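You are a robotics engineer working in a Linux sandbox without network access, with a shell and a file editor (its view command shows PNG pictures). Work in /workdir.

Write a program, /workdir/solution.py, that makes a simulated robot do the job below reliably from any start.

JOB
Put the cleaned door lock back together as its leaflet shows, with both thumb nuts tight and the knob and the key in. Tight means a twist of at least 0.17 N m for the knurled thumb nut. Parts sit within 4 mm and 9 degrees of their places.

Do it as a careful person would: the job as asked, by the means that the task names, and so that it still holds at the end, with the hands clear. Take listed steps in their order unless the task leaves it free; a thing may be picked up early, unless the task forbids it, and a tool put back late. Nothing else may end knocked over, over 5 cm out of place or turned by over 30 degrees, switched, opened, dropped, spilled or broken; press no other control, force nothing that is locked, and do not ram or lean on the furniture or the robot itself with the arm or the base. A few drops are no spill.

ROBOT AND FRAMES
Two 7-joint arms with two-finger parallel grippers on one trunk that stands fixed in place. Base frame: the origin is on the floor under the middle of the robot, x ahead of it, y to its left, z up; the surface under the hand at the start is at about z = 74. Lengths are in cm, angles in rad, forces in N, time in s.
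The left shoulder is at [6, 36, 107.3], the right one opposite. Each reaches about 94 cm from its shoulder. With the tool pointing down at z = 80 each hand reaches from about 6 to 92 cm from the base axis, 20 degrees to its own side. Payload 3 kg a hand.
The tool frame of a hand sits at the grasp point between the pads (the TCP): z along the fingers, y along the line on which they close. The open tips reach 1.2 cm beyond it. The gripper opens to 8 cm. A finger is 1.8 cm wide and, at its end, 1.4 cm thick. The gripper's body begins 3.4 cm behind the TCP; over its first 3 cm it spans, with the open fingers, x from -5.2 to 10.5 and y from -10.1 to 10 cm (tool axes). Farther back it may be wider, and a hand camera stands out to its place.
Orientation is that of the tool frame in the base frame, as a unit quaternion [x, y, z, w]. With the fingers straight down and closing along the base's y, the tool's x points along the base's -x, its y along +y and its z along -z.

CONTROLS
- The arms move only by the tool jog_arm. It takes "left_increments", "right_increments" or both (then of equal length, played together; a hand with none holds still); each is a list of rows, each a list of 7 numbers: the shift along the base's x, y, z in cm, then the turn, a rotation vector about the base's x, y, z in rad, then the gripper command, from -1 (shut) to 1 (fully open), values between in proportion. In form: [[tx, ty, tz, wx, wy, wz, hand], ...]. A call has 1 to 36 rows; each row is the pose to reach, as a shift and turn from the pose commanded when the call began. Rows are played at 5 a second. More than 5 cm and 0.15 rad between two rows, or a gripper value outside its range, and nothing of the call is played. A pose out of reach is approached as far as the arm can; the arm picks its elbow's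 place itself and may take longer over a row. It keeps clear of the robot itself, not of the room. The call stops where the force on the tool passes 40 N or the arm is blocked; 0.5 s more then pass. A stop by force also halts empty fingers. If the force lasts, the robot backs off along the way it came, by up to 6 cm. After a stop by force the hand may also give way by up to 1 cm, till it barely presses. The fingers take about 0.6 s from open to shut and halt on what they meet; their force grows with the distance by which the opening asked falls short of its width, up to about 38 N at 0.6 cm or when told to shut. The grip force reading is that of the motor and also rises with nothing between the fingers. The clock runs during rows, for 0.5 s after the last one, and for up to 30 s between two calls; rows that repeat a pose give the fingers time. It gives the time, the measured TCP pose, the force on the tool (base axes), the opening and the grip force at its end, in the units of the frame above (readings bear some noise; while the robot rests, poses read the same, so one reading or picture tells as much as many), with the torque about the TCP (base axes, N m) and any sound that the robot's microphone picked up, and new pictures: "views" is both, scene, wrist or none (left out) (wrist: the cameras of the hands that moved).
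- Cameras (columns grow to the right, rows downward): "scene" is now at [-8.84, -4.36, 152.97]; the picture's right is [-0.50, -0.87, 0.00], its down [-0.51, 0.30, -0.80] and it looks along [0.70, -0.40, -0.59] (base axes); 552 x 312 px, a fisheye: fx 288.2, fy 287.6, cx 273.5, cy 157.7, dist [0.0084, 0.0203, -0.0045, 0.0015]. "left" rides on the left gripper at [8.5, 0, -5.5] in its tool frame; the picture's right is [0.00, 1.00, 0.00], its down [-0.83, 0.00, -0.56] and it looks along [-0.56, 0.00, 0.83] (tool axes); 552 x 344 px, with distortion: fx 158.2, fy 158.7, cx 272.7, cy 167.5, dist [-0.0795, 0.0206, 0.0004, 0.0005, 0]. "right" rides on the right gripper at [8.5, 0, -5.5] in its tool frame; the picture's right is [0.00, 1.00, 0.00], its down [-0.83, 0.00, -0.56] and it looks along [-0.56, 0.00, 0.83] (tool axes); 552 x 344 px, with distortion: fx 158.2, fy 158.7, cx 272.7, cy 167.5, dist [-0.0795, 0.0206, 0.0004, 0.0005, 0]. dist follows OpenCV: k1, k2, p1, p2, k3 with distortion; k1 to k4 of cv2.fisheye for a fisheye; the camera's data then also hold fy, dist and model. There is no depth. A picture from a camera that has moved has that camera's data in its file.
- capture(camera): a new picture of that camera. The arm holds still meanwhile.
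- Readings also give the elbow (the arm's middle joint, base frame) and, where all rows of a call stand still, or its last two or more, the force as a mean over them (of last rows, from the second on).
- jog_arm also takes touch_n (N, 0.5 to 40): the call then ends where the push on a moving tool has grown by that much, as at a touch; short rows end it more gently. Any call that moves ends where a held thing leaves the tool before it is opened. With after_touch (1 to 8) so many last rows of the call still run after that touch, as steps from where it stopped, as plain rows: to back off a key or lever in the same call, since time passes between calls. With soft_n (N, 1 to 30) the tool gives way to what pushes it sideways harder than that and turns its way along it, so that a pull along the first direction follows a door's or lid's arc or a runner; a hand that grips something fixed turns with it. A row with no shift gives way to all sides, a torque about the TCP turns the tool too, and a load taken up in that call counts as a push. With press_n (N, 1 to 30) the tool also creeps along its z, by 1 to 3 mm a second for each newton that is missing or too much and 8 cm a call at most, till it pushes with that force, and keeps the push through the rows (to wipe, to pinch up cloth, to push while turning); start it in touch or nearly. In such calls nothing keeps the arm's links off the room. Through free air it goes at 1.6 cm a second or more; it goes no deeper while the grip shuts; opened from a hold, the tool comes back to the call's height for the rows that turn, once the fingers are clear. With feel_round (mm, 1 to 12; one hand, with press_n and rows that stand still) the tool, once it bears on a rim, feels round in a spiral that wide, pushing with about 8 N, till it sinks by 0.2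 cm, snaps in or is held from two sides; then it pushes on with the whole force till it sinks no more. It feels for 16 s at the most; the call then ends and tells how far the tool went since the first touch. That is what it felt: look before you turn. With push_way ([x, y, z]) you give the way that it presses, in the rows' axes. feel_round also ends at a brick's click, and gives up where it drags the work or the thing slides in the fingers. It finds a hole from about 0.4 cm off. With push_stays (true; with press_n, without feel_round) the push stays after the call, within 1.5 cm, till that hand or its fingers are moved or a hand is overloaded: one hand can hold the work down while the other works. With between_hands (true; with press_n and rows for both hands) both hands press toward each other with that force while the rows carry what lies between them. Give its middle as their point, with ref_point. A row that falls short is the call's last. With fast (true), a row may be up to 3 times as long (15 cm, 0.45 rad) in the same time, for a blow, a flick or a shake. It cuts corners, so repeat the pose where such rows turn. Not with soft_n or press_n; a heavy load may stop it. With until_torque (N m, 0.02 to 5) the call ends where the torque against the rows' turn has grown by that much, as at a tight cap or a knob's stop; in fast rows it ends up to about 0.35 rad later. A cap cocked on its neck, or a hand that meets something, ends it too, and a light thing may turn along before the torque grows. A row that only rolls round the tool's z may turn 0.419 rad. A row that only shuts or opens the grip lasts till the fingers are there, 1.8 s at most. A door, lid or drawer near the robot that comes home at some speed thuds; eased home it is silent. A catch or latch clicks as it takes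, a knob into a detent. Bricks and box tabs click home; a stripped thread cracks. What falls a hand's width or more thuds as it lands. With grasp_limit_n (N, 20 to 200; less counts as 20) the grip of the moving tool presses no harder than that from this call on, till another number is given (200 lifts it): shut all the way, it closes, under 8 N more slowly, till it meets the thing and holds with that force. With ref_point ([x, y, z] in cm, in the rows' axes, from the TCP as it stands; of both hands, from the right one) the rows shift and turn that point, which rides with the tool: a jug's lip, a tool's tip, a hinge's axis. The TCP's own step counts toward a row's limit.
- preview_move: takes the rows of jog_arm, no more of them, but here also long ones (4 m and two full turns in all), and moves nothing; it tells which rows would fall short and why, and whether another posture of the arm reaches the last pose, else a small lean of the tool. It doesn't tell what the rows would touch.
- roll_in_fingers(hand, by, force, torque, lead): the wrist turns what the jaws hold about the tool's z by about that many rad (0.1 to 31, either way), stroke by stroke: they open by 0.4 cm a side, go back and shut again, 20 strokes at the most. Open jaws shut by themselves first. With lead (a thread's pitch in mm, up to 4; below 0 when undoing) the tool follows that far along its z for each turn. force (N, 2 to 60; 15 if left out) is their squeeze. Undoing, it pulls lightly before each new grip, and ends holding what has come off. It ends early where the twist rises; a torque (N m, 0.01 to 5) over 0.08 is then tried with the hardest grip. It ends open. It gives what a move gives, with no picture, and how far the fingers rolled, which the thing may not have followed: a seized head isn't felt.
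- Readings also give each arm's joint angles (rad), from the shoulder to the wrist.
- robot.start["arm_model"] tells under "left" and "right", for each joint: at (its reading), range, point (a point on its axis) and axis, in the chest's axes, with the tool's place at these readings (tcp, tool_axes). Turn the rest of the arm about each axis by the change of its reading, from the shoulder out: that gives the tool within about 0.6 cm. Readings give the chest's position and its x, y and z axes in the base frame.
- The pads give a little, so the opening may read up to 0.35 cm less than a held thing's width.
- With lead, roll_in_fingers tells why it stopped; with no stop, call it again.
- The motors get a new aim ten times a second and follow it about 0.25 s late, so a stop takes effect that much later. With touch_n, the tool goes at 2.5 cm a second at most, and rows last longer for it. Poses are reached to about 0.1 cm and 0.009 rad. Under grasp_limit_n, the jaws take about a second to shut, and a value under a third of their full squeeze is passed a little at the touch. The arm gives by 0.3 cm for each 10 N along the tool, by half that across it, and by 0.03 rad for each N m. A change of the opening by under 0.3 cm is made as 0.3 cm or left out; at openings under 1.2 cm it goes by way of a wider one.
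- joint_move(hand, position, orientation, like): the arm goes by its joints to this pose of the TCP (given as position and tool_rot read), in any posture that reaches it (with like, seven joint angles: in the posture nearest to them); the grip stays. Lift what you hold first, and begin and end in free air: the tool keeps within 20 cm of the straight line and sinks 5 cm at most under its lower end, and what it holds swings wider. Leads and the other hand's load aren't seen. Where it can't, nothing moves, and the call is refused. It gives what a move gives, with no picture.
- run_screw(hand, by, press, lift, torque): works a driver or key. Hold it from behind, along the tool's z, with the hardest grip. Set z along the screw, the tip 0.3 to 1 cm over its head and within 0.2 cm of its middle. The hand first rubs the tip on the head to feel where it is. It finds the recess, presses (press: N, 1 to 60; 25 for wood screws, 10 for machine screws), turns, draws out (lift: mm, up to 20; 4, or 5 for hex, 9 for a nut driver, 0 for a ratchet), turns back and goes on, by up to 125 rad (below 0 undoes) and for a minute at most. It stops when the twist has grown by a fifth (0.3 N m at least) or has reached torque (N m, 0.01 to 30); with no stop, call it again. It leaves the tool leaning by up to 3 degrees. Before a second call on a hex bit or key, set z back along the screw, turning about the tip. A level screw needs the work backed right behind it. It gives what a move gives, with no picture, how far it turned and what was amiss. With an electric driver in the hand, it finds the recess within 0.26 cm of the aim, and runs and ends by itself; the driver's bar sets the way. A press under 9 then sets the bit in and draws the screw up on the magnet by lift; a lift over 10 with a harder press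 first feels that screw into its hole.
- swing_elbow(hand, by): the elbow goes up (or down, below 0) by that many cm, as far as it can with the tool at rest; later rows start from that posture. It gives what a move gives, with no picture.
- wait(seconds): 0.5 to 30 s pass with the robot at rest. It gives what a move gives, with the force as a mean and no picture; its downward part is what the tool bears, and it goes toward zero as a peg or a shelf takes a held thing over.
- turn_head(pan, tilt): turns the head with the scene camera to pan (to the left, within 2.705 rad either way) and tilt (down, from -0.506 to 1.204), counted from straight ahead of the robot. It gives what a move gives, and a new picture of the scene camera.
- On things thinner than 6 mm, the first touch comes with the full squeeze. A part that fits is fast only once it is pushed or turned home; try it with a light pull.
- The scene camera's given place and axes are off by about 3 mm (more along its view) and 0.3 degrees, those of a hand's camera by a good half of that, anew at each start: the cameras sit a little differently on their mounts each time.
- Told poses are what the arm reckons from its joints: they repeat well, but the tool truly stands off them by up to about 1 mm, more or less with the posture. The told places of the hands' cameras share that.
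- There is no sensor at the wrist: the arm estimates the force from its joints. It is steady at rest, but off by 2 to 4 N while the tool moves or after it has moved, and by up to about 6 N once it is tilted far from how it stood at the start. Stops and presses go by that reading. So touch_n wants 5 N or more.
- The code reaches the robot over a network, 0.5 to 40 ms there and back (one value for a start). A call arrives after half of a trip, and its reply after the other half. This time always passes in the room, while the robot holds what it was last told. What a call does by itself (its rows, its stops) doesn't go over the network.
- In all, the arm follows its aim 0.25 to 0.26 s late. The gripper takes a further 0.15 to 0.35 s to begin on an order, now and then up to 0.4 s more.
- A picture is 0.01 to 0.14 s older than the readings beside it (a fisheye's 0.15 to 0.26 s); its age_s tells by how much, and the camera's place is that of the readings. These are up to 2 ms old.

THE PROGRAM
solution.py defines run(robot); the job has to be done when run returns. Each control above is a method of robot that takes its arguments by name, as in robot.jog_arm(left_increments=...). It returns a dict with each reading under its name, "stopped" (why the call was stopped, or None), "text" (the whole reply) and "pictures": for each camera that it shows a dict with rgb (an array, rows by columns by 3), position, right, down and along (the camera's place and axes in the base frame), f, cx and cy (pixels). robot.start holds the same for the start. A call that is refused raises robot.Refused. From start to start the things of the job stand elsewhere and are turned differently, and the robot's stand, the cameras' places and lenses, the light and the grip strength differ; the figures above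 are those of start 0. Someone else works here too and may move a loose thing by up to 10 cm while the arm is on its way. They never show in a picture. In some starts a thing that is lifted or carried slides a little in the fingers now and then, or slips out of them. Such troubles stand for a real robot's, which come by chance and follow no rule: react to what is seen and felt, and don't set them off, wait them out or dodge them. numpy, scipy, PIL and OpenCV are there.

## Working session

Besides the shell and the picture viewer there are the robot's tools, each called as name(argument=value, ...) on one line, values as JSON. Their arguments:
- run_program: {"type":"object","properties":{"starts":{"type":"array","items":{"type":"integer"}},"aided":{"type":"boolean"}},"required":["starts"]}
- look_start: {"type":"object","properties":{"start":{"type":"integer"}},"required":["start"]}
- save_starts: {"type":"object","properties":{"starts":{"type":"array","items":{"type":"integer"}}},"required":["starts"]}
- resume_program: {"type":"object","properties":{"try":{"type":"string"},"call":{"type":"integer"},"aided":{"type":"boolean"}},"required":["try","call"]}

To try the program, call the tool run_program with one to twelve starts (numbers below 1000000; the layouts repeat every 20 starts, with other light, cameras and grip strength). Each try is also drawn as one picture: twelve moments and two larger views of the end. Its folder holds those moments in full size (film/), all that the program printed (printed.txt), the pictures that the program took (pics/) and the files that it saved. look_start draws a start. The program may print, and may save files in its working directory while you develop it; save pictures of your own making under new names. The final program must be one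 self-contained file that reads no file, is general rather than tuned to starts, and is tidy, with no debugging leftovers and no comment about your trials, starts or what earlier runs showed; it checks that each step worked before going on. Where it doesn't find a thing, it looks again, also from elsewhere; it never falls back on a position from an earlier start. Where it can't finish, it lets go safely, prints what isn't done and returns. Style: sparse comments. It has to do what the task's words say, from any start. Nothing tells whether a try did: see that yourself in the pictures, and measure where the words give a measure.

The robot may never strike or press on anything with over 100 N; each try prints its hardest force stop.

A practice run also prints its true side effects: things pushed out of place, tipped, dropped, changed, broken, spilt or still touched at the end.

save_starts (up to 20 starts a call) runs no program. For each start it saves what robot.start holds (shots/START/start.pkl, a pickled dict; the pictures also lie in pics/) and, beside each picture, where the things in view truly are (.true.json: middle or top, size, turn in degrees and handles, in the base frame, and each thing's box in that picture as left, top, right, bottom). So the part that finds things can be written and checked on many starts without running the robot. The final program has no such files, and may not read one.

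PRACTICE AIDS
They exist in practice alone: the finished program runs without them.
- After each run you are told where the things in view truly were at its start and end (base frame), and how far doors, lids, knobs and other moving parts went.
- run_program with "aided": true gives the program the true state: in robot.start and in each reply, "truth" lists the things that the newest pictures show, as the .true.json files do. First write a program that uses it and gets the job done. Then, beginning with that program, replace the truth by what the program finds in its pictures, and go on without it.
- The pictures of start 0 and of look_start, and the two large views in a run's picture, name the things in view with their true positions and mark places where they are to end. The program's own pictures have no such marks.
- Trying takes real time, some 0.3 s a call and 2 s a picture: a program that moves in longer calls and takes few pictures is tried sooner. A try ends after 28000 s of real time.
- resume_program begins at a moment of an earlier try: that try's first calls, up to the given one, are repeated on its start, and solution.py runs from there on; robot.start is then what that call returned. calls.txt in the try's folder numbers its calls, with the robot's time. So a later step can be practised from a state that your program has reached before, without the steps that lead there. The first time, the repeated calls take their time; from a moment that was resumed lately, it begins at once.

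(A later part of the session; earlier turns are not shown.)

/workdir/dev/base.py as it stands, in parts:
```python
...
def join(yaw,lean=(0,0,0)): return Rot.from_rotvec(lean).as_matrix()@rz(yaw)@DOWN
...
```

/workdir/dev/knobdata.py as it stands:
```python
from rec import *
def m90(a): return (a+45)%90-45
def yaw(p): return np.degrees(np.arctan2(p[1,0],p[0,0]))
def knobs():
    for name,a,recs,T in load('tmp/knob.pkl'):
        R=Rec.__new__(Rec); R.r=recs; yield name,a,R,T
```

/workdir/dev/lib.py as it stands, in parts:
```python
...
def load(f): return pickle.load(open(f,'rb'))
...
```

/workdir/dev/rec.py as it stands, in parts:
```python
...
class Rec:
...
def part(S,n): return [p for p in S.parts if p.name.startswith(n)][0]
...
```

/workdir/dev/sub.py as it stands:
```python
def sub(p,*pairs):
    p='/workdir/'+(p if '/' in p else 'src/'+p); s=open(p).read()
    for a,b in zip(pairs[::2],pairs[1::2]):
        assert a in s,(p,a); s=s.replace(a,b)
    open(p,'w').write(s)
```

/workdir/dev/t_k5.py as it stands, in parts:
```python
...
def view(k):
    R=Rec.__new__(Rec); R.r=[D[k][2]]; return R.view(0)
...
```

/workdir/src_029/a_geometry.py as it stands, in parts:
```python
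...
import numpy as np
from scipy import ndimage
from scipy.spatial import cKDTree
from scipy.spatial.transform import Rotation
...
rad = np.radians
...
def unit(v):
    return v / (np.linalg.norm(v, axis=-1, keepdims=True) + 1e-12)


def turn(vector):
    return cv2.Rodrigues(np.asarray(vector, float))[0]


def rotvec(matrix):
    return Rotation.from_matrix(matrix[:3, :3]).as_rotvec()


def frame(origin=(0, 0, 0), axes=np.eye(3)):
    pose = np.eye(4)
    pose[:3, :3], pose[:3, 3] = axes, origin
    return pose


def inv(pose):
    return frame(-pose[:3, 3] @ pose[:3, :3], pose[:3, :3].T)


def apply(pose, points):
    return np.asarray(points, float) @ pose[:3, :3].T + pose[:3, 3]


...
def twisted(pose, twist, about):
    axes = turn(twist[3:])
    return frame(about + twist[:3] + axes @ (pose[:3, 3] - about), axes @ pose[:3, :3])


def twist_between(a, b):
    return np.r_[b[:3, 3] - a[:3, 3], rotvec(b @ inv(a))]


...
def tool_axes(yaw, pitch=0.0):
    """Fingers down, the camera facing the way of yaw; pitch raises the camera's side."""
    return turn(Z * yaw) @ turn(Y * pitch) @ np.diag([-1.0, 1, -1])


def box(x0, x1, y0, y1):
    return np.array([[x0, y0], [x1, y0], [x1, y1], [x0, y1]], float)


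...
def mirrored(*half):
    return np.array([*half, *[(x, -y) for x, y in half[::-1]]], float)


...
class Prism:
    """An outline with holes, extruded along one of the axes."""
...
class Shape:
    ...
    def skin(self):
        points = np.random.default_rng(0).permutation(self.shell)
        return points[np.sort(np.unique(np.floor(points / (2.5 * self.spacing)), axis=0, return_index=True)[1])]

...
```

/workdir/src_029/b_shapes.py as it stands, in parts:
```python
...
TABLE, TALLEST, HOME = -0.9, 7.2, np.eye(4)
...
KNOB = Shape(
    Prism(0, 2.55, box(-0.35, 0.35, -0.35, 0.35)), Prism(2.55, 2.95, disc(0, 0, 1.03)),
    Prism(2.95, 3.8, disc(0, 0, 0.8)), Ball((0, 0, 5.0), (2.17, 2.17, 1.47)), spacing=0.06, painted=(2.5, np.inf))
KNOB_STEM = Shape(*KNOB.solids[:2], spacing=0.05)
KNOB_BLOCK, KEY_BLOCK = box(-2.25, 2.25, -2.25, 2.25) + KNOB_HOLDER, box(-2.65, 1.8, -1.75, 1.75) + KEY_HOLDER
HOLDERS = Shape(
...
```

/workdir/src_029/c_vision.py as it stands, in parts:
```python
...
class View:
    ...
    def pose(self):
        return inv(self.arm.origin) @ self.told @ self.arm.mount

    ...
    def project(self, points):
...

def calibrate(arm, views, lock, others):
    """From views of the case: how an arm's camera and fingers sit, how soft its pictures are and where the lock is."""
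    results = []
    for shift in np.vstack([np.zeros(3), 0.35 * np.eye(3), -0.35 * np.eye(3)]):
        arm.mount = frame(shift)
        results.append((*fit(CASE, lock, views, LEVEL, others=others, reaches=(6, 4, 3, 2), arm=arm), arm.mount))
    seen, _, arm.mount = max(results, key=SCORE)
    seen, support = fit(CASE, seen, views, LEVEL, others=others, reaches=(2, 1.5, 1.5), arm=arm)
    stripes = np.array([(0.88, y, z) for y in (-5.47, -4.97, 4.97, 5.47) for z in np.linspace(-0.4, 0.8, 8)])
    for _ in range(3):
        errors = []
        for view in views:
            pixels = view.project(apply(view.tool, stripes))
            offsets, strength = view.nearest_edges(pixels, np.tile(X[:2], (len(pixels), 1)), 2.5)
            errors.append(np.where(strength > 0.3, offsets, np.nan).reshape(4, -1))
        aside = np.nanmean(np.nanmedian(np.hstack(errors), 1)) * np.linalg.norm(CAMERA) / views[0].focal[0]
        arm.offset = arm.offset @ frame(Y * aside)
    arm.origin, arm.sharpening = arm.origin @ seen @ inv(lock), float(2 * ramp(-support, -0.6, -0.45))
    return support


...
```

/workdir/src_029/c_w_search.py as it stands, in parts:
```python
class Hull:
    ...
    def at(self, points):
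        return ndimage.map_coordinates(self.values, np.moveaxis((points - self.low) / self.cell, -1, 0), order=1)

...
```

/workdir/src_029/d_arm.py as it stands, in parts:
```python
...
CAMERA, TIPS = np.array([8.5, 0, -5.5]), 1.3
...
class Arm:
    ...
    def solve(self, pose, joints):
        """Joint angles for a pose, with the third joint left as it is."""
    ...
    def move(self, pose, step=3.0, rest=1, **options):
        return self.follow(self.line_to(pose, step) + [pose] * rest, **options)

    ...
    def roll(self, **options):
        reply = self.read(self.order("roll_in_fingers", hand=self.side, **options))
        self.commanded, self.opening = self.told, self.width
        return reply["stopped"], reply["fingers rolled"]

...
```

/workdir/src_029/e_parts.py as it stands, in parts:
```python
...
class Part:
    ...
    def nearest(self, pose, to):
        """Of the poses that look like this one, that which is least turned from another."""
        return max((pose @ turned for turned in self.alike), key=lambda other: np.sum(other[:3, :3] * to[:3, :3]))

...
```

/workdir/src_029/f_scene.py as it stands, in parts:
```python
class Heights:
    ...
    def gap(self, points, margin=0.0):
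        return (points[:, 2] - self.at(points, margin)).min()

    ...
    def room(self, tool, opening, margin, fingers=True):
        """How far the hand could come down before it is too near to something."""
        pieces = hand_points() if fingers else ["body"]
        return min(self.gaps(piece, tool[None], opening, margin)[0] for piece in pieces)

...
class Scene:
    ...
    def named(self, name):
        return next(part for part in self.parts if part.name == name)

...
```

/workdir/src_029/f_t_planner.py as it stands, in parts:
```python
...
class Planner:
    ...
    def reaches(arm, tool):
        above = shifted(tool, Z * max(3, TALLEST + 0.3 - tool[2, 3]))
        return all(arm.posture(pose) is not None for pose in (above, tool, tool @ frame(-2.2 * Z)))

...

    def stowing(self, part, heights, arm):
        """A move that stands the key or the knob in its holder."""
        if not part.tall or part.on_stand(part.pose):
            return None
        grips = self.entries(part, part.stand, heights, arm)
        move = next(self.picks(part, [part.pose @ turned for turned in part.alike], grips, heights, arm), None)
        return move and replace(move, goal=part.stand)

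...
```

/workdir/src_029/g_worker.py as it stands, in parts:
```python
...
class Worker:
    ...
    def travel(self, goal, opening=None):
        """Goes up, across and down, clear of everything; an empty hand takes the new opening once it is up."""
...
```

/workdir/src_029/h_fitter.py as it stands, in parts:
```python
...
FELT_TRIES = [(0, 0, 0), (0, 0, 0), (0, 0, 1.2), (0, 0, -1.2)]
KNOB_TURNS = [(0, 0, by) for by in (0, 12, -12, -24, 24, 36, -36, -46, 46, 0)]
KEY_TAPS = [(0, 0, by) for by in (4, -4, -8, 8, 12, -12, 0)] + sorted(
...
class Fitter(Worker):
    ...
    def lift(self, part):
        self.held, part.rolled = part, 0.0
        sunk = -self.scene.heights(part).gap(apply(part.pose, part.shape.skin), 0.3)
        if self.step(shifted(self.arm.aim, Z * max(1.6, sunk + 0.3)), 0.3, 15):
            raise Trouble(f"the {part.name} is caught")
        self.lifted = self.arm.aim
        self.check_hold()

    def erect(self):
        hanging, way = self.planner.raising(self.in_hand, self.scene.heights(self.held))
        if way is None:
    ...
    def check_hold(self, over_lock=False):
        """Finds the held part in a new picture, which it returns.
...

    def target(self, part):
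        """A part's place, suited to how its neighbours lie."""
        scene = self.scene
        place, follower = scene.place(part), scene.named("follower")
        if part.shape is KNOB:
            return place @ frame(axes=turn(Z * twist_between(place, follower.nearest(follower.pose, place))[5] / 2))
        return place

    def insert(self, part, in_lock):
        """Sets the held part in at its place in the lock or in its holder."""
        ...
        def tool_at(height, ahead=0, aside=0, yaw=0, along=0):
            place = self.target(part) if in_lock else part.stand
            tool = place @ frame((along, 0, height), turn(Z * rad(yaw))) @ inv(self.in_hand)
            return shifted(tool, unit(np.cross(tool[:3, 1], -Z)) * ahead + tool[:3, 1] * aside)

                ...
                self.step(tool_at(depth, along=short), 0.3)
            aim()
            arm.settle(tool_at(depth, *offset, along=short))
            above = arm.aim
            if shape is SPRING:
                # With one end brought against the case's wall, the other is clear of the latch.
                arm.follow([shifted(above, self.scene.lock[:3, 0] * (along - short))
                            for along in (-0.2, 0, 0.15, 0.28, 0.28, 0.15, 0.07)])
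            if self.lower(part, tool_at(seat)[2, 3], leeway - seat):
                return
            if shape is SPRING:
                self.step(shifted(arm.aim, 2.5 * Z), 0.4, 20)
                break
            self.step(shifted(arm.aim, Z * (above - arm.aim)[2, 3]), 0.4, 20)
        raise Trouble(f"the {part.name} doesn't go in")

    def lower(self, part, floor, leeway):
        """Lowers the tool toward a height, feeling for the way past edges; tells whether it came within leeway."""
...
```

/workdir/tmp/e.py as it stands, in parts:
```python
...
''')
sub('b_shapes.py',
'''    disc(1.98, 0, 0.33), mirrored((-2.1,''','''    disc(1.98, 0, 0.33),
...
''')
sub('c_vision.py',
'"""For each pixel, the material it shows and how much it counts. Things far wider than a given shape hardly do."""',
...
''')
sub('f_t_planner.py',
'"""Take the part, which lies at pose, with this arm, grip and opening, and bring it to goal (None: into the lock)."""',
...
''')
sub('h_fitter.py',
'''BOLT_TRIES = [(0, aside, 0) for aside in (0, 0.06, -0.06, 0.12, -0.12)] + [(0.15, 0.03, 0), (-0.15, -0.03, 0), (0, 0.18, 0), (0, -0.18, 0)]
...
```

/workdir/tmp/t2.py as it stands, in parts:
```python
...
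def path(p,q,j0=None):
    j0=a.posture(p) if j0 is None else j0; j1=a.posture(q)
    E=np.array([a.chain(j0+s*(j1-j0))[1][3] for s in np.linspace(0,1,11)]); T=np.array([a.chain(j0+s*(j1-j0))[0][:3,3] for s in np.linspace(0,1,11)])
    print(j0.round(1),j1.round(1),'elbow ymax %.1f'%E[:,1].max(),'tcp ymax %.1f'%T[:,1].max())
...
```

```bash
cd /workdir; cat > dev/spin.py <<'E'
from scipy import optimize, special
import os
H=float(os.environ.get('H',0.38)); C=float(os.environ.get('C',0.05)); WS=float(os.environ.get('WS',0.02)); CH=float(os.environ.get('CH',0.5)); RI=float(os.environ.get('RI',1)); LEN=float(os.environ.get('LEN',1.3))
SQUARE = mirrored((-H, H-C), (C-H, H), (H-C, H), (H, H-C))
if np.cross(SQUARE[1]-SQUARE[0],SQUARE[2]-SQUARE[1])<0: SQUARE=SQUARE[::-1]
SPINDLE = np.array([[(*a, 0), (*b, 0), (*b, 2.55), (*a, 2.55)] for a, b in zip(SQUARE, np.roll(SQUARE, -1, 0))])


def spindle_fit(view, pose, starts=range(-30, 46, 15), dbg=None, margin=2.5, length=LEN, scale=4):
    axis = view.project(apply(pose, np.outer(np.linspace(0, length, 12), Z)))
    radius = 0.5 * view.focal[0] / np.linalg.norm(pose[:3, 3] - view.eye) + margin
    pixels = np.argwhere(view.unblocked > 0)[:, ::-1]
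    pixels = pixels[cKDTree(axis).query(pixels, distance_upper_bound=radius)[0] < radius]
    head = view.project(apply(pose, KNOB.skin[KNOB.skin[:, 2] > 2.5]))
    pixels = pixels[cKDTree(head).query(pixels)[0] > 3]
    if len(pixels) < 60:
        return None
    colours = view.rgb[pixels[:, 1], pixels[:, 0]].astype(float)
    colours = CH * colours + (1 - CH) * colours.mean(1, keepdims=True)
    ground = np.c_[np.ones(len(pixels)), (pixels - pixels.mean(0)) / 10]
    toward = unit(view.eye - pose[:3, 3])
    aside = unit(np.cross(pose[:3, 2], toward))

    def placed(state):
        return twisted(pose @ frame(axes=turn(Z * state[0])), np.r_[state[1] * aside + state[2] * np.cross(toward, aside), state[3] * toward], pose[:3, 3])

    def errors(state, show=False):
        faces = view.project(apply(placed(state), SPINDLE * (1 + state[5])))
        normals = unit(np.roll(faces, -1, 1) - faces)[..., ::-1] * [1, -1]
        inside = special.ndtr(np.sum((pixels[:, None, None] - faces) * normals, -1) / (0.7 * np.exp(state[4])))
        shares = np.maximum(inside[..., :2] + inside[..., 2:] - 1, 0).prod(-1)
        covered = shares.sum(1, keepdims=True)
        mix = np.c_[shares, ground[:, ::2] * covered, ground * (1 - covered)]
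        left = colours - mix @ np.linalg.solve(mix.T @ mix + np.diag([RI] * 8 + [1e-3] * 5), mix.T @ colours)
        if show:
            return colours - left
        return np.r_[left.ravel(), scale * state[1:] / [0.2, 0.3, 0.02, 0.1, WS/4]]

    fits = [optimize.least_squares(errors, [rad(start), 0, 0, 0, 0, 0], loss="soft_l1", f_scale=scale, x_scale=[.2, .1, .1, .03, .2, .02], max_nfev=20, ftol=1e-3) for start in starts]
    best = min(fits, key=lambda found: found.cost)
    if dbg is not None:
        dbg.update(fits=fits, best=best, pixels=pixels, colours=colours, model=errors(best.x, True))
    return placed(best.x)
E
grep -n -A4 "def mirrored" src/a_geometry.py; export OMP_NUM_THREADS=1;  python -W ignore dev/t_k5.py lift | sort -k11 -n | cut -c1-150| head -42
s(){ env $@ python -W ignore dev/t_k5.py lift | awk -v n="$*" '$11<4.6 && $2!=265{if($5<10){s+=$9*$9;k++}else{t=t" "$9}} END{print n, sqrt(s/k), k, t}'; }; s C=0.03; s C=0.07 H=0.385; s RI=0.3; s RI=4; s WS=0.005; s WS=0.1; s LEN=0.8; s LEN=2; s CH=1
```

```text
100:def mirrored(*half):
101-    return np.array([*half, *[(x, -y) for x, y in half[::-1]]], float)
102-
103-
104-def within(ring, x, y):
026_start97   247 /lift/ch tilt  0 old    1 new   -1 rms  1.6 sd  0.4 lead 9.00 n 267 x [-0.082 -0.095 -0.026  0.316  0.004] 1.1s
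024_start67    58 /lift/ch tilt  1 old   -2 new    2 rms  1.9 sd  0.3 lead 9.00 n 252 x [ 0.021 -0.051  0.016  0.142 -0.004] 1.4s
026_start100  183 /lift/ch tilt  1 old   -0 new   -0 rms  2.1 sd  0.6 lead 9.00 n 252 x [ 0.084 -0.053  0.026  0.03   0.034] 1.0s
026_start109  177 /lift/ch tilt  0 old   -0 new   -0 rms  2.2 sd  0.7 lead 9.00 n 261 x [ 0.093 -0.038 -0.031  0.06   0.003] 1.2s
025_start82    23 /lift/ch tilt  0 old    2 new    4 rms  2.3 sd  0.8 lead 1.61 n 252 x [ 0.061 -0.083 -0.006  0.217  0.004] 1.0s
028_start137  141 /lift/ch tilt  0 old   -0 new    1 rms  2.4 sd  0.5 lead 9.00 n 267 x [-0.069 -0.042  0.015  0.087  0.01 ] 0.9s
028_start141  173 /lift/ch tilt  0 old   -6 new    4 rms  2.4 sd  0.7 lead 9.00 n 282 x [ 0.001 -0.075 -0.021  0.077  0.005] 0.9s
025_start80   166 /lift/ch tilt 72 old    6 new   -3 rms  2.5 sd  0.3 lead 1.71 n 524 x [-0.024 -0.087 -0.018  0.14   0.014] 1.5s
025_start90   142 /lift/ch tilt  0 old    2 new   -1 rms  2.5 sd  0.6 lead 9.00 n 262 x [ 0.073 -0.148  0.036 -0.006  0.036] 1.2s
023_start62    23 /lift/ch tilt  2 old   -0 new   -0 rms  2.6 sd  0.6 lead 9.00 n 256 x [ 0.005 -0.064  0.024 -0.697  0.008] 1.8s
024_start74    23 /lift/ch tilt  0 old    7 new    2 rms  2.6 sd  0.7 lead 9.00 n 258 x [ 0.023 -0.087  0.02   0.336 -0.   ] 1.1s
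026_start96   245 /lift/ch tilt  1 old    4 new    1 rms  2.6 sd  0.4 lead 9.00 n 273 x [0.025 0.    0.023 0.008 0.003] 1.0s
026_start98   204 /lift/ch tilt  1 old   -2 new    0 rms  2.6 sd  0.6 lead 9.00 n 269 x [ 0.042 -0.021 -0.017 -0.119  0.02 ] 0.9s
028_start139  195 /lift/ch tilt 72 old    0 new    3 rms  2.6 sd  0.5 lead 1.05 n 483 x [-0.056 -0.005 -0.003  0.308  0.065] 1.3s
024_start64   159 /lift/ch tilt  1 old    3 new   -2 rms  2.7 sd  0.2 lead 9.00 n 257 x [ 0.053 -0.056 -0.029 -0.51   0.024] 1.4s
025_start81   141 /lift/ch tilt  1 old    5 new   -1 rms  2.7 sd  0.4 lead 9.00 n 248 x [ 0.013 -0.115 -0.047  0.067 -0.008] 0.9s
025_start88   158 /lift/ch tilt 72 old   11 new   -2 rms  2.7 sd  0.3 lead 3.66 n 602 x [ 0.002 -0.029 -0.002  0.065  0.002] 2.2s
025_start89   128 /lift/ch tilt  0 old    0 new    0 rms  2.7 sd  0.7 lead 9.00 n 276 x [-0.04  -0.068 -0.002 -0.128  0.001] 1.2s
024_start65    89 /lift/ch tilt  0 old    1 new    1 rms  2.9 sd  0.6 lead 9.00 n 281 x [ 0.015 -0.048  0.049 -0.346  0.03 ] 1.1s
024_start73   170 /lift/ch tilt  0 old   -1 new    0 rms  2.9 sd  0.6 lead 9.00 n 277 x [ 0.018 -0.047  0.019 -0.499 -0.011] 1.2s
026_start105   93 /lift/ch tilt  0 old    0 new    4 rms  2.9 sd  0.6 lead 9.00 n 235 x [ 0.028 -0.077  0.025  0.048 -0.003] 0.6s
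028_start148  146 /lift/ch tilt 72 old    6 new   -3 rms  3.0 sd  0.6 lead 1.01 n 501 x [ 0.155 -0.111  0.044 -0.075  0.007] 0.7s
024_start63   265 /lift/ch tilt 60 old   -6 new   28 rms  3.1 sd  1.9 lead 1.08 n 377 x [-0.204 -0.089 -0.124  0.07   0.011] 1.6s
026_start96   250 /lift/ch tilt  1 old   -4 new    0 rms  3.1 sd  0.5 lead 1.73 n 265 x [ 0.019 -0.069  0.012 -0.051  0.   ] 1.3s
026_start108  214 /lift/ch tilt 72 old   -9 new    4 rms  3.2 sd  0.2 lead 3.85 n 619 x [-0.04  -0.007  0.01  -0.052  0.039] 2.2s
024_start79   147 /lift/ch tilt  1 old   -1 new    3 rms  3.5 sd  0.6 lead 9.00 n 271 x [-0.05  -0.018 -0.054 -0.431  0.004] 1.4s
025_start95    53 /lift/ch tilt  1 old   -3 new    2 rms  3.7 sd  0.7 lead 3.40 n 264 x [ 0.01  -0.054 -0.057 -0.198  0.019] 1.1s
028_start138  154 /lift/ch tilt  1 old    2 new    1 rms  3.7 sd  0.6 lead 9.00 n 297 x [-0.019 -0.007 -0.014 -0.414 -0.003] 1.0s
024_start66   181 /lift/ch tilt 71 old    3 new   -1 rms  4.1 sd  0.9 lead 1.14 n 520 x [ 0.076  0.004  0.    -0.197  0.03 ] 2.7s
024_start63   349 /lift/ch tilt 71 old   17 new   13 rms  4.3 sd  0.8 lead 1.30 n 722 x [-0.085  0.015  0.013  0.331  0.13 ] 2.9s
028_start133  147 /lift/ch tilt  0 old    4 new  -44 rms  4.5 sd  2.3 lead 1.26 n 260 x [-0.18   0.023 -0.557  0.942  0.031] 1.1s
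026_start100  188 /lift/ch tilt  1 old    3 new   -6 rms  4.7 sd  1.4 lead 9.00 n 264 x [-0.012  0.082  0.012 -0.189 -0.002] 1.0s
026_start102   23 /lift/ch tilt  0 old    2 new   -5 rms  4.7 sd  0.9 lead 9.00 n 288 x [ 0.031  0.05  -0.011 -0.374 -0.012] 1.1s
028_start145  111 /lift/ch tilt  0 old    2 new    1 rms  5.7 sd  1.0 lead 9.00 n 291 x [-0.002 -0.115  0.027 -0.14   0.002] 0.3s
026_start83    86 /lift/ch tilt  1 old   -2 new   -0 rms  5.8 sd  1.3 lead 9.00 n 263 x [-0.089  0.012 -0.031 -0.072  0.329] 1.2s
024_start63    84 /lift/ch tilt  0 old    0 new    3 rms  5.9 sd  1.6 lead 1.07 n 255 x [-0.265  0.104 -0.389  0.384  0.422] 2.1s
025_start92   141 /lift/ch tilt  0 old   18 new   -1 rms  6.2 sd  2.3 lead 9.00 n 286 x [-0.045  0.162 -0.038  0.391  0.393] 1.4s
024_start63   285 /lift/ch tilt  0 old   23 new    6 rms  6.3 sd  1.6 lead 9.00 n 256 x [-0.193 -0.042  0.008  0.083  0.165] 1.6s
024_start63   240 /lift/ch tilt  2 old   30 new  -12 rms  6.4 sd  1.1 lead 9.00 n 257 x [0.58  0.275 0.104 0.136 0.127] 1.9s
026_start102  208 /lift/ch tilt  0 old   -0 new   -8 rms  7.6 sd  0.9 lead 2.35 n 289 x [ 0.154  0.062  0.103 -0.292  0.315] 1.9s
024_start74   143 /lift/ch tilt  1 old   15 new  -14 rms  8.0 sd  1.7 lead 1.09 n 261 x [ 0.25  -0.148 -0.009  0.158  0.156] 1.2s
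024_start67   159 /lift/ch tilt  0 old   -9 new   18 rms 10.3 sd  3.9 lead 1.21 n 262 x [-0.091 -0.333  0.258 -0.557  0.025] 1.6s
C=0.03 1.49241 22  14 -1 -2 -1 3 2 -2
C=0.07 H=0.385 9.19357 23  12 -0 -3 -3 4 5 -4
RI=0.3 9.36227 23  13 -0 -3 -2 3 4 -3
RI=4 1.66515 22  -1 -2 -2 3 1 -2
WS=0.005 2.04495 22  2 -1 -3 -2 4 3 -3
WS=0.1 8.93454 23  14 -1 -2 -2 4 4 -3
LEN=0.8 8.93782 26  1 0 -3 -2 3 2 -4
LEN=2 9.36227 23  16 -1 -3 -3 3 4 -3
CH=1 1.83402 22  13 -1 -3 -2 4 4 -3
```

```bash
cd /workdir; python - <<'E'
import sys; sys.path.insert(0,'dev')
from sub import sub
sub('a_geometry.py','from scipy import ndimage\n','from scipy import ndimage, optimize, special\n')
sub('b_shapes.py','Prism(0, 2.55, box(-0.35, 0.35, -0.35, 0.35)), Prism','Prism(0, 2.55, box(-0.37, 0.37, -0.37, 0.37)), Prism',
 'KNOB_BLOCK, KEY_BLOCK =','''SPINDLE = mirrored((0.38, -0.34), (0.34, -0.38), (-0.34, -0.38), (-0.38, -0.34))[::-1]
SPINDLE_FACES = np.array([[(*a, 0), (*b, 0), (*b, 2.55), (*a, 2.55)] for a, b in zip(SPINDLE, np.roll(SPINDLE, -1, 0))])
KNOB_BLOCK, KEY_BLOCK =''')
sub('c_vision.py','def calibrate(arm, views, lock, others):','''def spindle_heading(view, pose):
    """The knob's pose turned about its axis so that its spindle, drawn on a plain ground, best matches a view."""
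    pixels, tip = np.argwhere(view.unblocked > 0)[:, ::-1], pose[:3, 3]
    for points, low, high in ((np.outer(np.linspace(0, 1, 12), Z), 0, 9.5), (KNOB.skin[KNOB.skin[:, 2] > 2.5], 3, 99)):
        distance = cKDTree(view.project(apply(pose, points))).query(pixels)[0]
        pixels = pixels[(distance >= low) & (distance < high)]
    if len(pixels) < 120:
        return None
    colours = view.rgb[pixels[:, 1], pixels[:, 0]].astype(float)
    colours = (colours + colours.mean(1, keepdims=True)) / 2
    ramps, toward = np.c_[np.ones(len(pixels)), (pixels - pixels.mean(0)) / 10], unit(view.eye - tip)
    aside = unit(np.cross(pose[:3, 2], toward))

    def errors(state):
        heading, across, along, lean, blur = state
        twist = np.r_[across * aside + along * np.cross(toward, aside), lean * toward]
        faces = view.project(apply(twisted(pose @ frame(axes=turn(Z * heading)), twist, tip), SPINDLE_FACES))
        normals = unit(np.roll(faces, -1, 1) - faces)[..., ::-1] * [1, -1]
        inside = special.ndtr(np.sum((pixels[:, None, None] - faces) * normals, -1) / (0.7 * np.exp(blur)))
        shares = np.maximum(inside[..., :2] + inside[..., 2:] - 1, 0).prod(-1)
        covered = shares.sum(1, keepdims=True)
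        mix = np.c_[shares, ramps[:, ::2] * covered, ramps * (1 - covered)]
        shades = np.linalg.solve(mix.T @ mix + np.diag([3] * len(SPINDLE_FACES) + [1e-3] * 5), mix.T @ colours)
        return np.r_[(colours - mix @ shades).ravel(), state[1:] * [20, 13, 200, 40]]

    limits = np.array([3, 0.4, 0.4, 0.12, 0.8])
    fits = [optimize.least_squares(errors, [rad(start), 0, 0, 0, 0], bounds=(-limits, limits), loss="soft_l1",
                                   f_scale=4, ftol=1e-3, max_nfev=25) for start in range(-30, 46, 15)]
    return pose @ frame(axes=turn(Z * min(fits, key=itemgetter("cost")).x[0]))


def calibrate(arm, views, lock, others):''')
sub('f_t_planner.py','''    def stowing(self, part, heights, arm):''','''    def displays(self, part, in_hand, arm, yaw):
        """Poses of the tool, the nearest to the held part's place first, that show its tip against the bare board."""
        heights, place = self.scene.heights(part), self.scene.place(part)[:3, 3]
        spots = itertools.product(range(-20, 21, 4), range(-16, 13, 4), [TALLEST + 2])
        for spot in sorted(spots, key=lambda spot: np.linalg.norm(spot - place)):
            tool = frame(spot, tool_axes(yaw))
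            eye, tip = apply(tool, CAMERA), (tool @ in_hand)[:3, 3]
            sight = np.linspace(tip, tip + (eye - tip) * tip[2] / (tip - eye)[2], 12)
            if (heights.gap(sight, 2) > -0.1 and heights.at(sight[-1], -2) > -0.1
                    and heights.room(tool, arm.width, 0.5) > 0 and self.reaches(arm, tool)):
                yield tool

    def stowing(self, part, heights, arm):''')
sub('h_fitter.py','''    def target(self, part):
        """A part's place, suited to how its neighbours lie."""
        scene = self.scene
        place, follower = scene.place(part), scene.named("follower")
        if part.shape is KNOB:
            return place @ frame(axes=turn(Z * twist_between(place, follower.nearest(follower.pose, place))[5] / 2))
        return place
''','''    def face_spindle(self, knob):
        """Looks against bare wood which way the held knob's square spindle faces; tells whether two views agree."""
        arm, place, planned, sightings = self.arm, self.scene.place(knob), self.in_hand, []
        yaw = np.arctan2(*-(place @ inv(planned))[1::-1, 0])
        for tool in itertools.islice(self.planner.displays(knob, planned, arm, yaw), 5):
            self.travel(tool)
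            view = self.check_hold()
            seen = spindle_heading(view, view.tool @ self.in_hand)
            if seen is None:
                return False
            seen = inv(view.tool) @ seen
            off = min((rotvec(inv(seen) @ knob.nearest(other, seen))[2] for other in sightings), key=abs, default=1)
            if abs(off) < rad(4):
                break
            sightings.append(seen)
        else:
            return False

        def cost(in_hand):
            tool = place @ inv(in_hand)
            clear = self.scene.heights(knob).room(tool, arm.width + 1, 0.1) > 0 and self.planner.reaches(arm, tool)
            return np.linalg.norm(rotvec(in_hand @ inv(planned))) - 2 * clear

        self.gripped = self.in_hand = min((seen @ frame(axes=turn(Z * off / 2)) @ way for way in knob.alike), key=cost)
        return True
''',
'place = self.target(part) if in_lock else part.stand','place = self.scene.place(part) if in_lock else part.stand',
'''                self.check_hold()
            if not attempt or part.tall:
''','''                self.check_hold()
            faced = shape is KNOB and in_lock and self.face_spindle(part)
            if not attempt or part.tall:
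''',
'''            if self.lower(part, tool_at(seat)[2, 3], leeway - seat):
                return
''','''            if self.lower(part, tool_at(seat)[2, 3], leeway - seat):
                if faced:
                    # The follower turns with the spindle, so this sets both square.
                    back = Z * twist_between(arm.aim, tool_at(seat))[5]
                    arm.move(twisted(arm.aim, np.r_[0, 0, 0, back], (arm.pose @ self.in_hand)[:3, 3]))
                return
''',
'for by in (0, 12, -12, -24, 24, 36, -36, -46, 46, 0)]','for by in (0, 7, -7, 16, -16, 30, -30, 46, -46, 0)]')
E
awk 'length>120' src/*.py
cat > dev/spin.py <<'E'
def spindle_fit(view,pose,dbg=None): return spindle_heading(view,pose)
E
cat > dev/t_k5.py <<'E'
from knobdata import *
from multiprocessing import Pool
D=load('tmp/knob2.pkl')
def view(k):
    R=Rec.__new__(Rec); R.r=[D[k][2]]; return R.view(0)
def one(k):
    name,i,r,t=D[k]
    ref=[j for j in range(k,min(k+3,len(D))) if D[j][0]==name and D[j][1]-i==j-k and D[j][3].get('tilt',0)<9 and (j==k or 'insert' in D[j][2]['tag'])]
    if not ref: return None
    j=ref[0]; v=view(k); w=view(j); true=D[j][3]['yaw']-yaw(D[j][2]['origin'])
    t0=time.time(); pose=spindle_heading(v,v.tool@r['in_hand'])
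    old=m90(yaw(w.tool@r['in_hand'])-true)
    if pose is None: return f"{name} {i} old {old:4.0f} none"
    return f"{name[9:]}/{i} t{t.get('tilt',0)} {old:.0f}>{m90(yaw(w.tool@inv(v.tool)@pose)-true):.0f} {time.time()-t0:.1f}s"
print(SPINDLE)
print('; '.join(o for o in Pool(2).map(one,[k for k in range(len(D)) if 'lift' in D[k][2]['tag']]) if o))
E
OMP_NUM_THREADS=1 python dev/t_k5.py
```

```text
[[ 0.38  0.34]
 [ 0.34  0.38]
 [-0.34  0.38]
 [-0.38  0.34]
 [-0.38 -0.34]
 [-0.34 -0.38]
 [ 0.34 -0.38]
 [ 0.38 -0.34]]
62/23 t2 -0>-1 0.5s; 63/84 t0 0>-12 0.2s; 63/176 t0 -14>-2 0.2s; 63/240 t2 30>30 0.4s; 63/265 t60 -6>31 0.3s; 63/285 t0 23>-6 0.2s; 63/349 t71 17>4 0.5s; 64/159 t1 3>3 0.3s; 65/89 t0 1>-0 0.2s; 65/150 t0 16>-13 0.4s; 66/150 t0 -1>4 0.3s; 66/181 t71 3>2 0.5s; 67/58 t1 -2>1 0.2s; 67/159 t0 -9>14 0.4s; 73/170 t0 -1>0 0.2s; 74/23 t0 7>-1 0.2s; 74/143 t1 15>-1 0.2s; 79/147 t1 -1>5 0.3s; 80/166 t72 6>-1 0.4s; 81/141 t1 5>0 0.2s; 82/23 t0 2>3 0.3s; 88/158 t72 11>-2 0.7s; 89/128 t0 0>0 0.2s; 90/142 t0 2>-2 0.2s; 91/173 t2 -8>-14 0.2s; 92/141 t0 18>-2 0.2s; 95/53 t1 -3>3 0.2s; 95/143 t0 17>6 0.3s; 100/183 t1 -0>-2 0.2s; 100/188 t1 3>-8 0.2s; 102/23 t0 2>-4 0.3s; 102/208 t0 -0>-1 0.3s; 105/93 t0 0>2 0.2s; 105/272 t0 -3>6 0.3s; 108/214 t72 -9>3 0.4s; 109/177 t0 -0>1 0.2s; 83/86 t1 -2>-3 0.3s; 83/240 t0 14>3 0.3s; 96/245 t1 4>-1 0.2s; 96/250 t1 -4>-1 0.2s; 97/247 t0 1>-1 0.2s; 98/204 t1 -2>1 0.2s; 131/195 t2 2>1 0.2s; 133/147 t0 4>4 0.2s; 137/141 t0 -0>0 0.2s; 138/154 t1 2>1 0.2s; 139/195 t72 0>-1 0.3s; 141/173 t0 -6>5 0.2s; 145/111 t0 2>-1 0.2s; 145/176 t0 -0>5 0.3s; 148/146 t72 6>-3 0.3s
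```

```bash
cd /workdir; python - <<'E'
import sys; sys.path.insert(0,'dev')
from sub import sub
sub('c_vision.py','''    for points, low, high in ((np.outer(np.linspace(0, 1, 12), Z), 0, 9.5), (KNOB.skin[KNOB.skin[:, 2] > 2.5], 3, 99)):
        distance = cKDTree(view.project(apply(pose, points))).query(pixels)[0]
        pixels = pixels[(distance >= low) & (distance < high)]
''','''    from_axis, from_head = (cKDTree(view.project(apply(pose, points))).query(pixels, distance_upper_bound=20)[0]
                            for points in (np.linspace(0 * Z, 1.2 * Z, 12), KNOB.skin[KNOB.skin[:, 2] > 2.5]))
    pixels = pixels[(from_axis < 0.5 * view.focal[0] / np.linalg.norm(view.eye - tip) + 2.7) & (from_head > 3)]
''')
E
OMP_NUM_THREADS=1 python dev/t_k5.py | tail -1; ls dev; cat dev/p_debug.py dev/hooks.py
```

```text
62/23 t2 -0>-1 0.3s; 63/84 t0 0>-11 0.2s; 63/176 t0 -14>5 0.2s; 63/240 t2 30>28 0.3s; 63/265 t60 -6>34 0.3s; 63/285 t0 23>-3 0.2s; 63/349 t71 17>5 0.5s; 64/159 t1 3>3 0.2s; 65/89 t0 1>-0 0.2s; 65/150 t0 16>-10 0.3s; 66/150 t0 -1>4 0.3s; 66/181 t71 3>2 0.5s; 67/58 t1 -2>1 0.2s; 67/159 t0 -9>6 0.3s; 73/170 t0 -1>0 0.3s; 74/23 t0 7>-0 0.2s; 74/143 t1 15>-4 0.2s; 79/147 t1 -1>5 0.3s; 80/166 t72 6>-1 0.5s; 81/141 t1 5>0 0.2s; 82/23 t0 2>2 0.3s; 88/158 t72 11>-2 0.8s; 89/128 t0 0>0 0.2s; 90/142 t0 2>-2 0.2s; 91/173 t2 -8>-14 0.2s; 92/141 t0 18>-1 0.2s; 95/53 t1 -3>3 0.2s; 95/143 t0 17>4 0.3s; 100/183 t1 -0>-2 0.2s; 100/188 t1 3>-8 0.2s; 102/23 t0 2>-4 0.2s; 102/208 t0 -0>13 0.4s; 105/93 t0 0>2 0.2s; 105/272 t0 -3>-4 0.2s; 108/214 t72 -9>3 0.5s; 109/177 t0 -0>1 0.3s; 83/86 t1 -2>-3 0.3s; 83/240 t0 14>3 0.4s; 96/245 t1 4>-1 0.2s; 96/250 t1 -4>-1 0.2s; 97/247 t0 1>-0 0.2s; 98/204 t1 -2>1 0.2s; 131/195 t2 2>-6 0.3s; 133/147 t0 4>4 0.2s; 137/141 t0 -0>0 0.2s; 138/154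 t1 2>1 0.2s; 139/195 t72 0>-1 0.2s; 141/173 t0 -6>4 0.2s; 145/111 t0 2>-1 0.2s; 145/176 t0 -0>2 0.2s; 148/146 t72 6>-3 0.4s
arms.py
base.py
body.py
build.py
cov.py
crop.py
data.py
held.py
hooks.py
knobdata.py
lay.py
lg.sh
lib.py
m_case.py
m_case2.py
m_knob.py
m_parts.py
meas.py
mk_hold.py
mkscenes.py
mon.sh
nutadv.py
ov.py
p_collect.py
p_debug.py
p_hand.py
p_leaf.py
p_tour.py
rec.py
slides.py
spin.py
stat.py
sub.py
t10.py
t11.py
t12.py
t2.py
t3.py
t4.py
t5.py
t6.py
t7.py
t8.py
t82.py
t82b.py
t88.py
t9.py
t_around.py
t_blur.py
t_cal.py
t_closed.py
t_col.py
t_db.py
t_fit.py
t_flip.py
t_grip.py
t_held.py
t_hold.py
t_hold2.py
t_ik.py
t_ins.py
t_ins2.py
t_k3.py
t_k4.py
t_k5.py
t_k6.py
t_knob.py
t_knob2.py
t_moves.py
t_nut.py
t_nut2.py
t_nut3.py
t_open.py
t_ph.py
t_ph2.py
t_room.py
t_seat.py
t_sharp.py
t_slid.py
t_sp.py
t_sp2.py
t_sp3.py
t_sp4.py
t_spr.py
t_strain.py
t_tab.py
t_unf.py
t_up.py
t_ver.py
t_x.py
tab.py
tlie.py
tplan.py
unused.py
util.py
v1.py
v10.py
v2.py
v3.py
v4.py
v5.py
v6.py
v7.py
v8.py
v9.py
why.py
x_body.py
x_drop.py
x_feel.py
x_key.py
x_latch.py
x_nut.py
# dev wrapper: logs steps, keeps all views
import pickle,time,traceback,sys
np.set_printoptions(precision=2,suppress=True,linewidth=200)
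_CAP=6000; import os; _LOG=open('log.txt','w'); _REC=[]; _T0=time.time(); _ST={'real':{},'fits':[],'n':0,'tag':'','truth':{},'t':0,'F':None}
def log(*a): print(f"[{_ST['n']} {_ST['t']:.0f}s]",*a,file=_LOG,flush=True)
def _show(pose): return f"{pose[:3,3]} yaw {np.degrees(np.arctan2(pose[1,0],pose[0,0])):.1f} tilt {np.degrees(angle(pose[:3,2],Z)):.1f}"
def _tw(t): return f"{t[:3]} {np.degrees(t[3:]).round(1)}"
_NAMES={'brass latch bolt':'latch','brass follower':'follower','coil spring':'spring','blued dead bolt':'dead bolt','brass lever':'brass lever','copper lever':'copper lever','black lock cover':'cover','brass door knob':'knob','old door key':'key','knurled thumb nut':'nut'}
def _true(part,near=None):
    F=_ST['F']; c=[t for t in _ST['truth'].get('last',[]) if _NAMES.get(t['name'],'?') in part.name and 'size' in t]
    if not c: return 'no truth'
    near=part.centre if near is None else near
    t=min(c,key=lambda t:np.linalg.norm(apply(inv(F.right.origin),t['centre'])-near))
    return f"true-est {apply(inv(F.right.origin),t['centre'])-near} yaw {(t.get('yaw',0)+270)%360-180:.0f} tilt {t.get('tilt',0)}"
class _Robot:
    def __init__(s,r): s._r=r; s.start=r.start; s.Refused=r.Refused
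    def __getattr__(s,k):
        f=getattr(s._r,k)
        def call(**kw):
            assert time.time()-_T0<_CAP,'time cap'
            _ST['n']+=1; t0=time.time(); o=f(**kw); _ST['real'][k]=_ST['real'].get(k,0)+time.time()-t0; _ST['t']=o.get('time_s',_ST['t'])
            _ST['grip']=o.get('right_grasp_force',_ST.get('grip'))
            if o.get('truth'): _ST['truth']['last']=o['truth']
            if o.get('stopped') and not ('changed by as much' in o['stopped'] and _ST['tag'].endswith('/step')) or k=='roll_in_fingers' or 'out of reach' in o['text'] or 'sound' in o['text'].lower() or 'feel_round' in kw: log('   !',k,' '.join(l for l in o['text'].split('\n') if not l.startswith(('left_','right_','time_s','chest','head','right joints','left joints'))).split('; the commanded pose')[0].replace('the force on the tool changed by as much as was asked','TOUCH')[:420])
            return o
        return call
def _safe(f,*a,**k):
    try: return f(*a,**k)
    except Trouble: raise
    except Exception as e: log('HOOK',repr(e)); return None
def _wrap(cls,name,after=None,before=None):
    f=getattr(cls,name)
    def g(s,*a,**k):
        old=_ST['tag']; _ST['tag']=old+'/'+name; b=_safe(before,s,*a,**k) if before else None; t=time.process_time()
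        try: r=f(s,*a,**k)
        except Trouble as e: log(name,'TROUBLE',e); raise
        finally: _ST['tag']=old
        m=_safe(after,s,r,b,*a,**k)
        if m is not None: log(name,m,f'({time.process_time()-t:.0f}s)' if time.process_time()-t>6 else '')
        return r
    setattr(cls,name,g)
_look=Arm.look
def _l(s):
    v=_look(s); F=_ST['F']
    _REC.append(dict(n=_ST['n'],tag=_ST['tag'],side=s.side,pose=s.told,w=s.width,origin=s.origin,mount=s.mount,offset=s.offset,sharpening=s.sharpening,joints=s.joints,truth=_ST['truth'].get('last'),
        pic=dict(rgb=cv2.imencode('.png',v.rgb)[1],dist=v.lens,f=v.focal[0],fy=v.focal[1],cx=v.middle[0],cy=v.middle[1],position=v.told[:3,3],right=v.told[:3,0],down=v.told[:3,1],along=v.told[:3,2]),
        parts=[(p.pose,p.fitted) for p in F.scene.parts],lock=F.scene.lock,gripped=F.gripped,held=F.held and F.held.name,in_hand=F.in_hand))
    v.index=len(_REC)-1; return v
Arm.look=_l
_init=Worker.__init__
def _i(s,r): _init(s,r); _ST['F']=s
Worker.__init__=_i
HOOKS
_run=run
def run(robot):
    log(os.getcwd())
    try: _run(_Robot(robot))
    except Exception: log(traceback.format_exc()); print(traceback.format_exc()[-600:])
    log('END real %.0f cpu %.0f'%(time.time()-_T0,time.process_time()),{k:round(v) for k,v in _ST['real'].items()}); pickle.dump(dict(views=_REC,around=np.packbits(_ST['F'].scene.around)),open('rec.pkl','wb'))
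def _c(v): return '['+' '.join(('%.2f'%x).replace('-0.00','0').replace('0.00','0').replace('0.','.',int(abs(x)<1)) for x in v)+']'
def _t(t): return _c(t[:3])+'('+' '.join('%.0f'%x for x in np.degrees(t[3:])).replace('-0','0')+')'
_fit=fit
def fit(*a,**k):
    r=_fit(*a,**k); _ST['fits']=_ST['fits'][-40:]+[r]; return r
def _clear(*a): _ST['fits']=[]
_wrap(Worker,'calibrate',lambda s,r,b:f"{s.arm.side} origin {_show(s.arm.origin)} mount {_t(twist_between(HOME,s.arm.mount))} off {s.arm.offset[1,3]:.2f} sup {_ST['fits'][-1][1]:.2f}")
_wrap(Worker,'survey',lambda s,r,b,*a:' '.join(f"{p.name[:3]}:{p.merit:.2f}@{p.centre[0]:.0f},{p.centre[1]:.0f}" for p in s.scene.loose))
_wrap(Scene,'inspect',lambda s,r,b,p,v,a=False:f"v{v[0].index} {p.name} {'ASTRAY ' if a else ''}{r[1]:.2f} {_show(r[0])} {_true(p,apply(r[0],p.shape.centre))}")
_gone=Scene.gone
def _g(s,p,v):
    r=_gone(s,p,v)
    if r: log('GONE',p.name,_true(p))
    return r
Scene.gone=_g
_wrap(Arm,'swing_to',lambda s,r,b,p:f"q3 {b:.1f}->{s.joints[2]:.1f}" if abs(b-s.joints[2])>.7 else None,lambda s,p:s.joints[2])
_wrap(Planner,'next_move',lambda s,r,b,p:f"{r.arm.side} {r.part.name} cost {r.cost:.1f} open {r.opening:.1f} lean {np.degrees(angle((r.pose@r.grip.tool)[:3,2],-Z)):.0f} -> {'lock' if r.goal is None else _show(r.goal)}")
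_wrap(Fitter,'grip',lambda s,r,b,m:f"{m.part.name} v{len(_REC)-1} {_ST['fits'][-1][1]:.2f} w {s.arm.width:.2f}/{m.grip.width} F {_ST['grip']} hold {_c((s.in_hand@m.grip.holding)[:3,3])}")
def _inh(s,p,q): return _t(np.r_[apply(p,s.held.shape.centre)-apply(q,s.held.shape.centre),rotvec(p@inv(q))])
def _hf(s): return _ST['fits'][-1:]*7 if s.held.shape is SPRING else _ST['fits'][-(11 if s.held.shape is COVER else 10 if s.held.shape in BOLTS else 7):]
_wrap(Fitter,'lift',lambda s,r,b,p:None)
_wrap(Fitter,'check_hold',lambda s,r,b,over_lock=0:f"v{r.index} {max(f[1] for f in _hf(s)[:-6]):.2f}/{max(f[1] for f in _hf(s)[-6:]):.2f} {_inh(s,s.in_hand,b)}{' SLID' if s.gripped is not b else ''}",lambda s,**k:_clear() or s.gripped)
_wrap(Fitter,'check_case',lambda s,r,b,v:f"{len(_ST['fits'])}:{_ST['fits'][-1][1]:.2f} {_t(twist_between(b,s.scene.lock))}",lambda s,v:_clear() or s.scene.lock)
_wrap(Fitter,'step',lambda s,r,b,t,st,f=7:f"{'touch' if r else 'down'} {(s.arm.pose-t)[2,3]:.2f} F {_c(s.arm.force)}" if st<.2 else None)
def _yaw(p): return np.degrees(np.arctan2(*-p[1::-1,0]))
_wrap(Fitter,'insert',lambda s,r,b,p,i:f"{p.name} short {(s.arm.pose@s.in_hand-(s.scene.place(p) if i else p.stand))[2,3]:.2f} camera yaw {_yaw(s.arm.pose)+180:.0f}")
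_wrap(Fitter,'tighten',lambda s,r,b,p:None if r else f"FAILED z {s.arm.pose[2,3]-b:.2f}",lambda s,p:s.arm.pose[2,3])
_rd=Arm.read
def _r(s,reply): s.torque=np.array(reply[s.side+'_ft_torque']); return _rd(s,reply)
Arm.read=_r
_mv=Arm.move
def _m(s,*a,**k):
    r=_mv(s,*a,**k); _ST.setdefault('tq',[]).append((s.torque[2],s.force[2],s.pose[2,3])); return r
Arm.move=_m
def _nutyaw(p):
    F=_ST['F']; T=[t for t in _ST['truth'].get('last',[]) if 'size' in t]; n=[t for t in T if 'nut' in t['name']]; c=[t for t in T if t['name'].endswith('cover')]
    if not n or not c or p.shape is not NUT: return ''
    n=min(n,key=lambda t:np.linalg.norm(apply(inv(F.right.origin),t['centre'])-F.scene.place(p)[:3,3])); return f"nutyaw {(n['yaw']-c[0]['yaw'])%360:.0f}"
_wrap(Fitter,'bear_down',lambda s,r,b,p:f"{r} rolled {p.rolled:.1f} fit {_ST['fits'][-1][1]:.2f} off {_c((_ST['fits'][-1][0]-b)[:2,3])} z {_ST['tq'][-3][2]:.2f} F {_ST['tq'][-3][1]:.0f} {_ST['tq'][-2][1]:.0f} Tz {_ST['tq'][-2][0]:.2f} {_nutyaw(p)}",lambda s,p:s.arm.pose)
for _n in ('feel_in','work_in','rock'): _wrap(Fitter,_n,lambda s,r,b,*a:f"{r} {_t(twist_between(b,s.arm.pose))} F {_c(s.arm.force)}",lambda s,*a:s.arm.pose)
def _off(s,o,pose): P=s.place(o); pose=o.nearest(pose,P); return _t(np.r_[apply(pose,o.shape.centre)-apply(P,o.shape.centre),rotvec(pose@inv(P))])
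def _seat(s,r,b,p,v):
    f=_ST['fits']; m=f"{p.name[:3]}{'*'*(len(v)>3)} {'ok' if r else 'BAD'} {max(x[1] for x in f[:-2]):.2f}/{max(x[1] for x in f[-2:]):.2f}{_off(s,p,p.pose)}"
    _ST.setdefault('seat',[]).append(m)
_wrap(Scene,'check_seat',_seat,_clear)
_wrap(Scene,'follow_lock',lambda s,r,b,*a:_ST.update(ls=max(f[1] for f in _ST['fits'][-5:])))
def _caseyaw():
    c=[t for t in _ST['truth'].get('last',[]) if 'case' in t['name'] and 'size' in t]
    if not c: return ''
    F=_ST['F']; return f"case te {_c((apply(inv(F.right.origin),c[0]['centre'])-F.scene.lock[:3,3])[:2])} {c[0]['yaw']+90:.0f}"
_wrap(Fitter,'verify',lambda s,r,b,p:f"v{len(_REC)-3} {(_ST['seat'] or ['LOST'])[-1]} {_true(p)} lock {_ST['ls']:.2f} {_t(twist_between(HOME,s.scene.lock))} {_caseyaw()} {_nutyaw(p)}\n      others "+' '.join(_ST['seat'][:-1]),lambda s,p:_ST.update(seat=[]))
_wrap(Fitter,'recover',lambda s,r,b:'')
_wrap(Fitter,'erect',lambda s,r,b:f"w {s.arm.width:.2f} at {_c(s.arm.pose[:3,3])} key {_c(s.in_hand[:3,3])} bow {_c(apply(s.in_hand,BOW))} X {_c(s.in_hand[:3,0])}")
```

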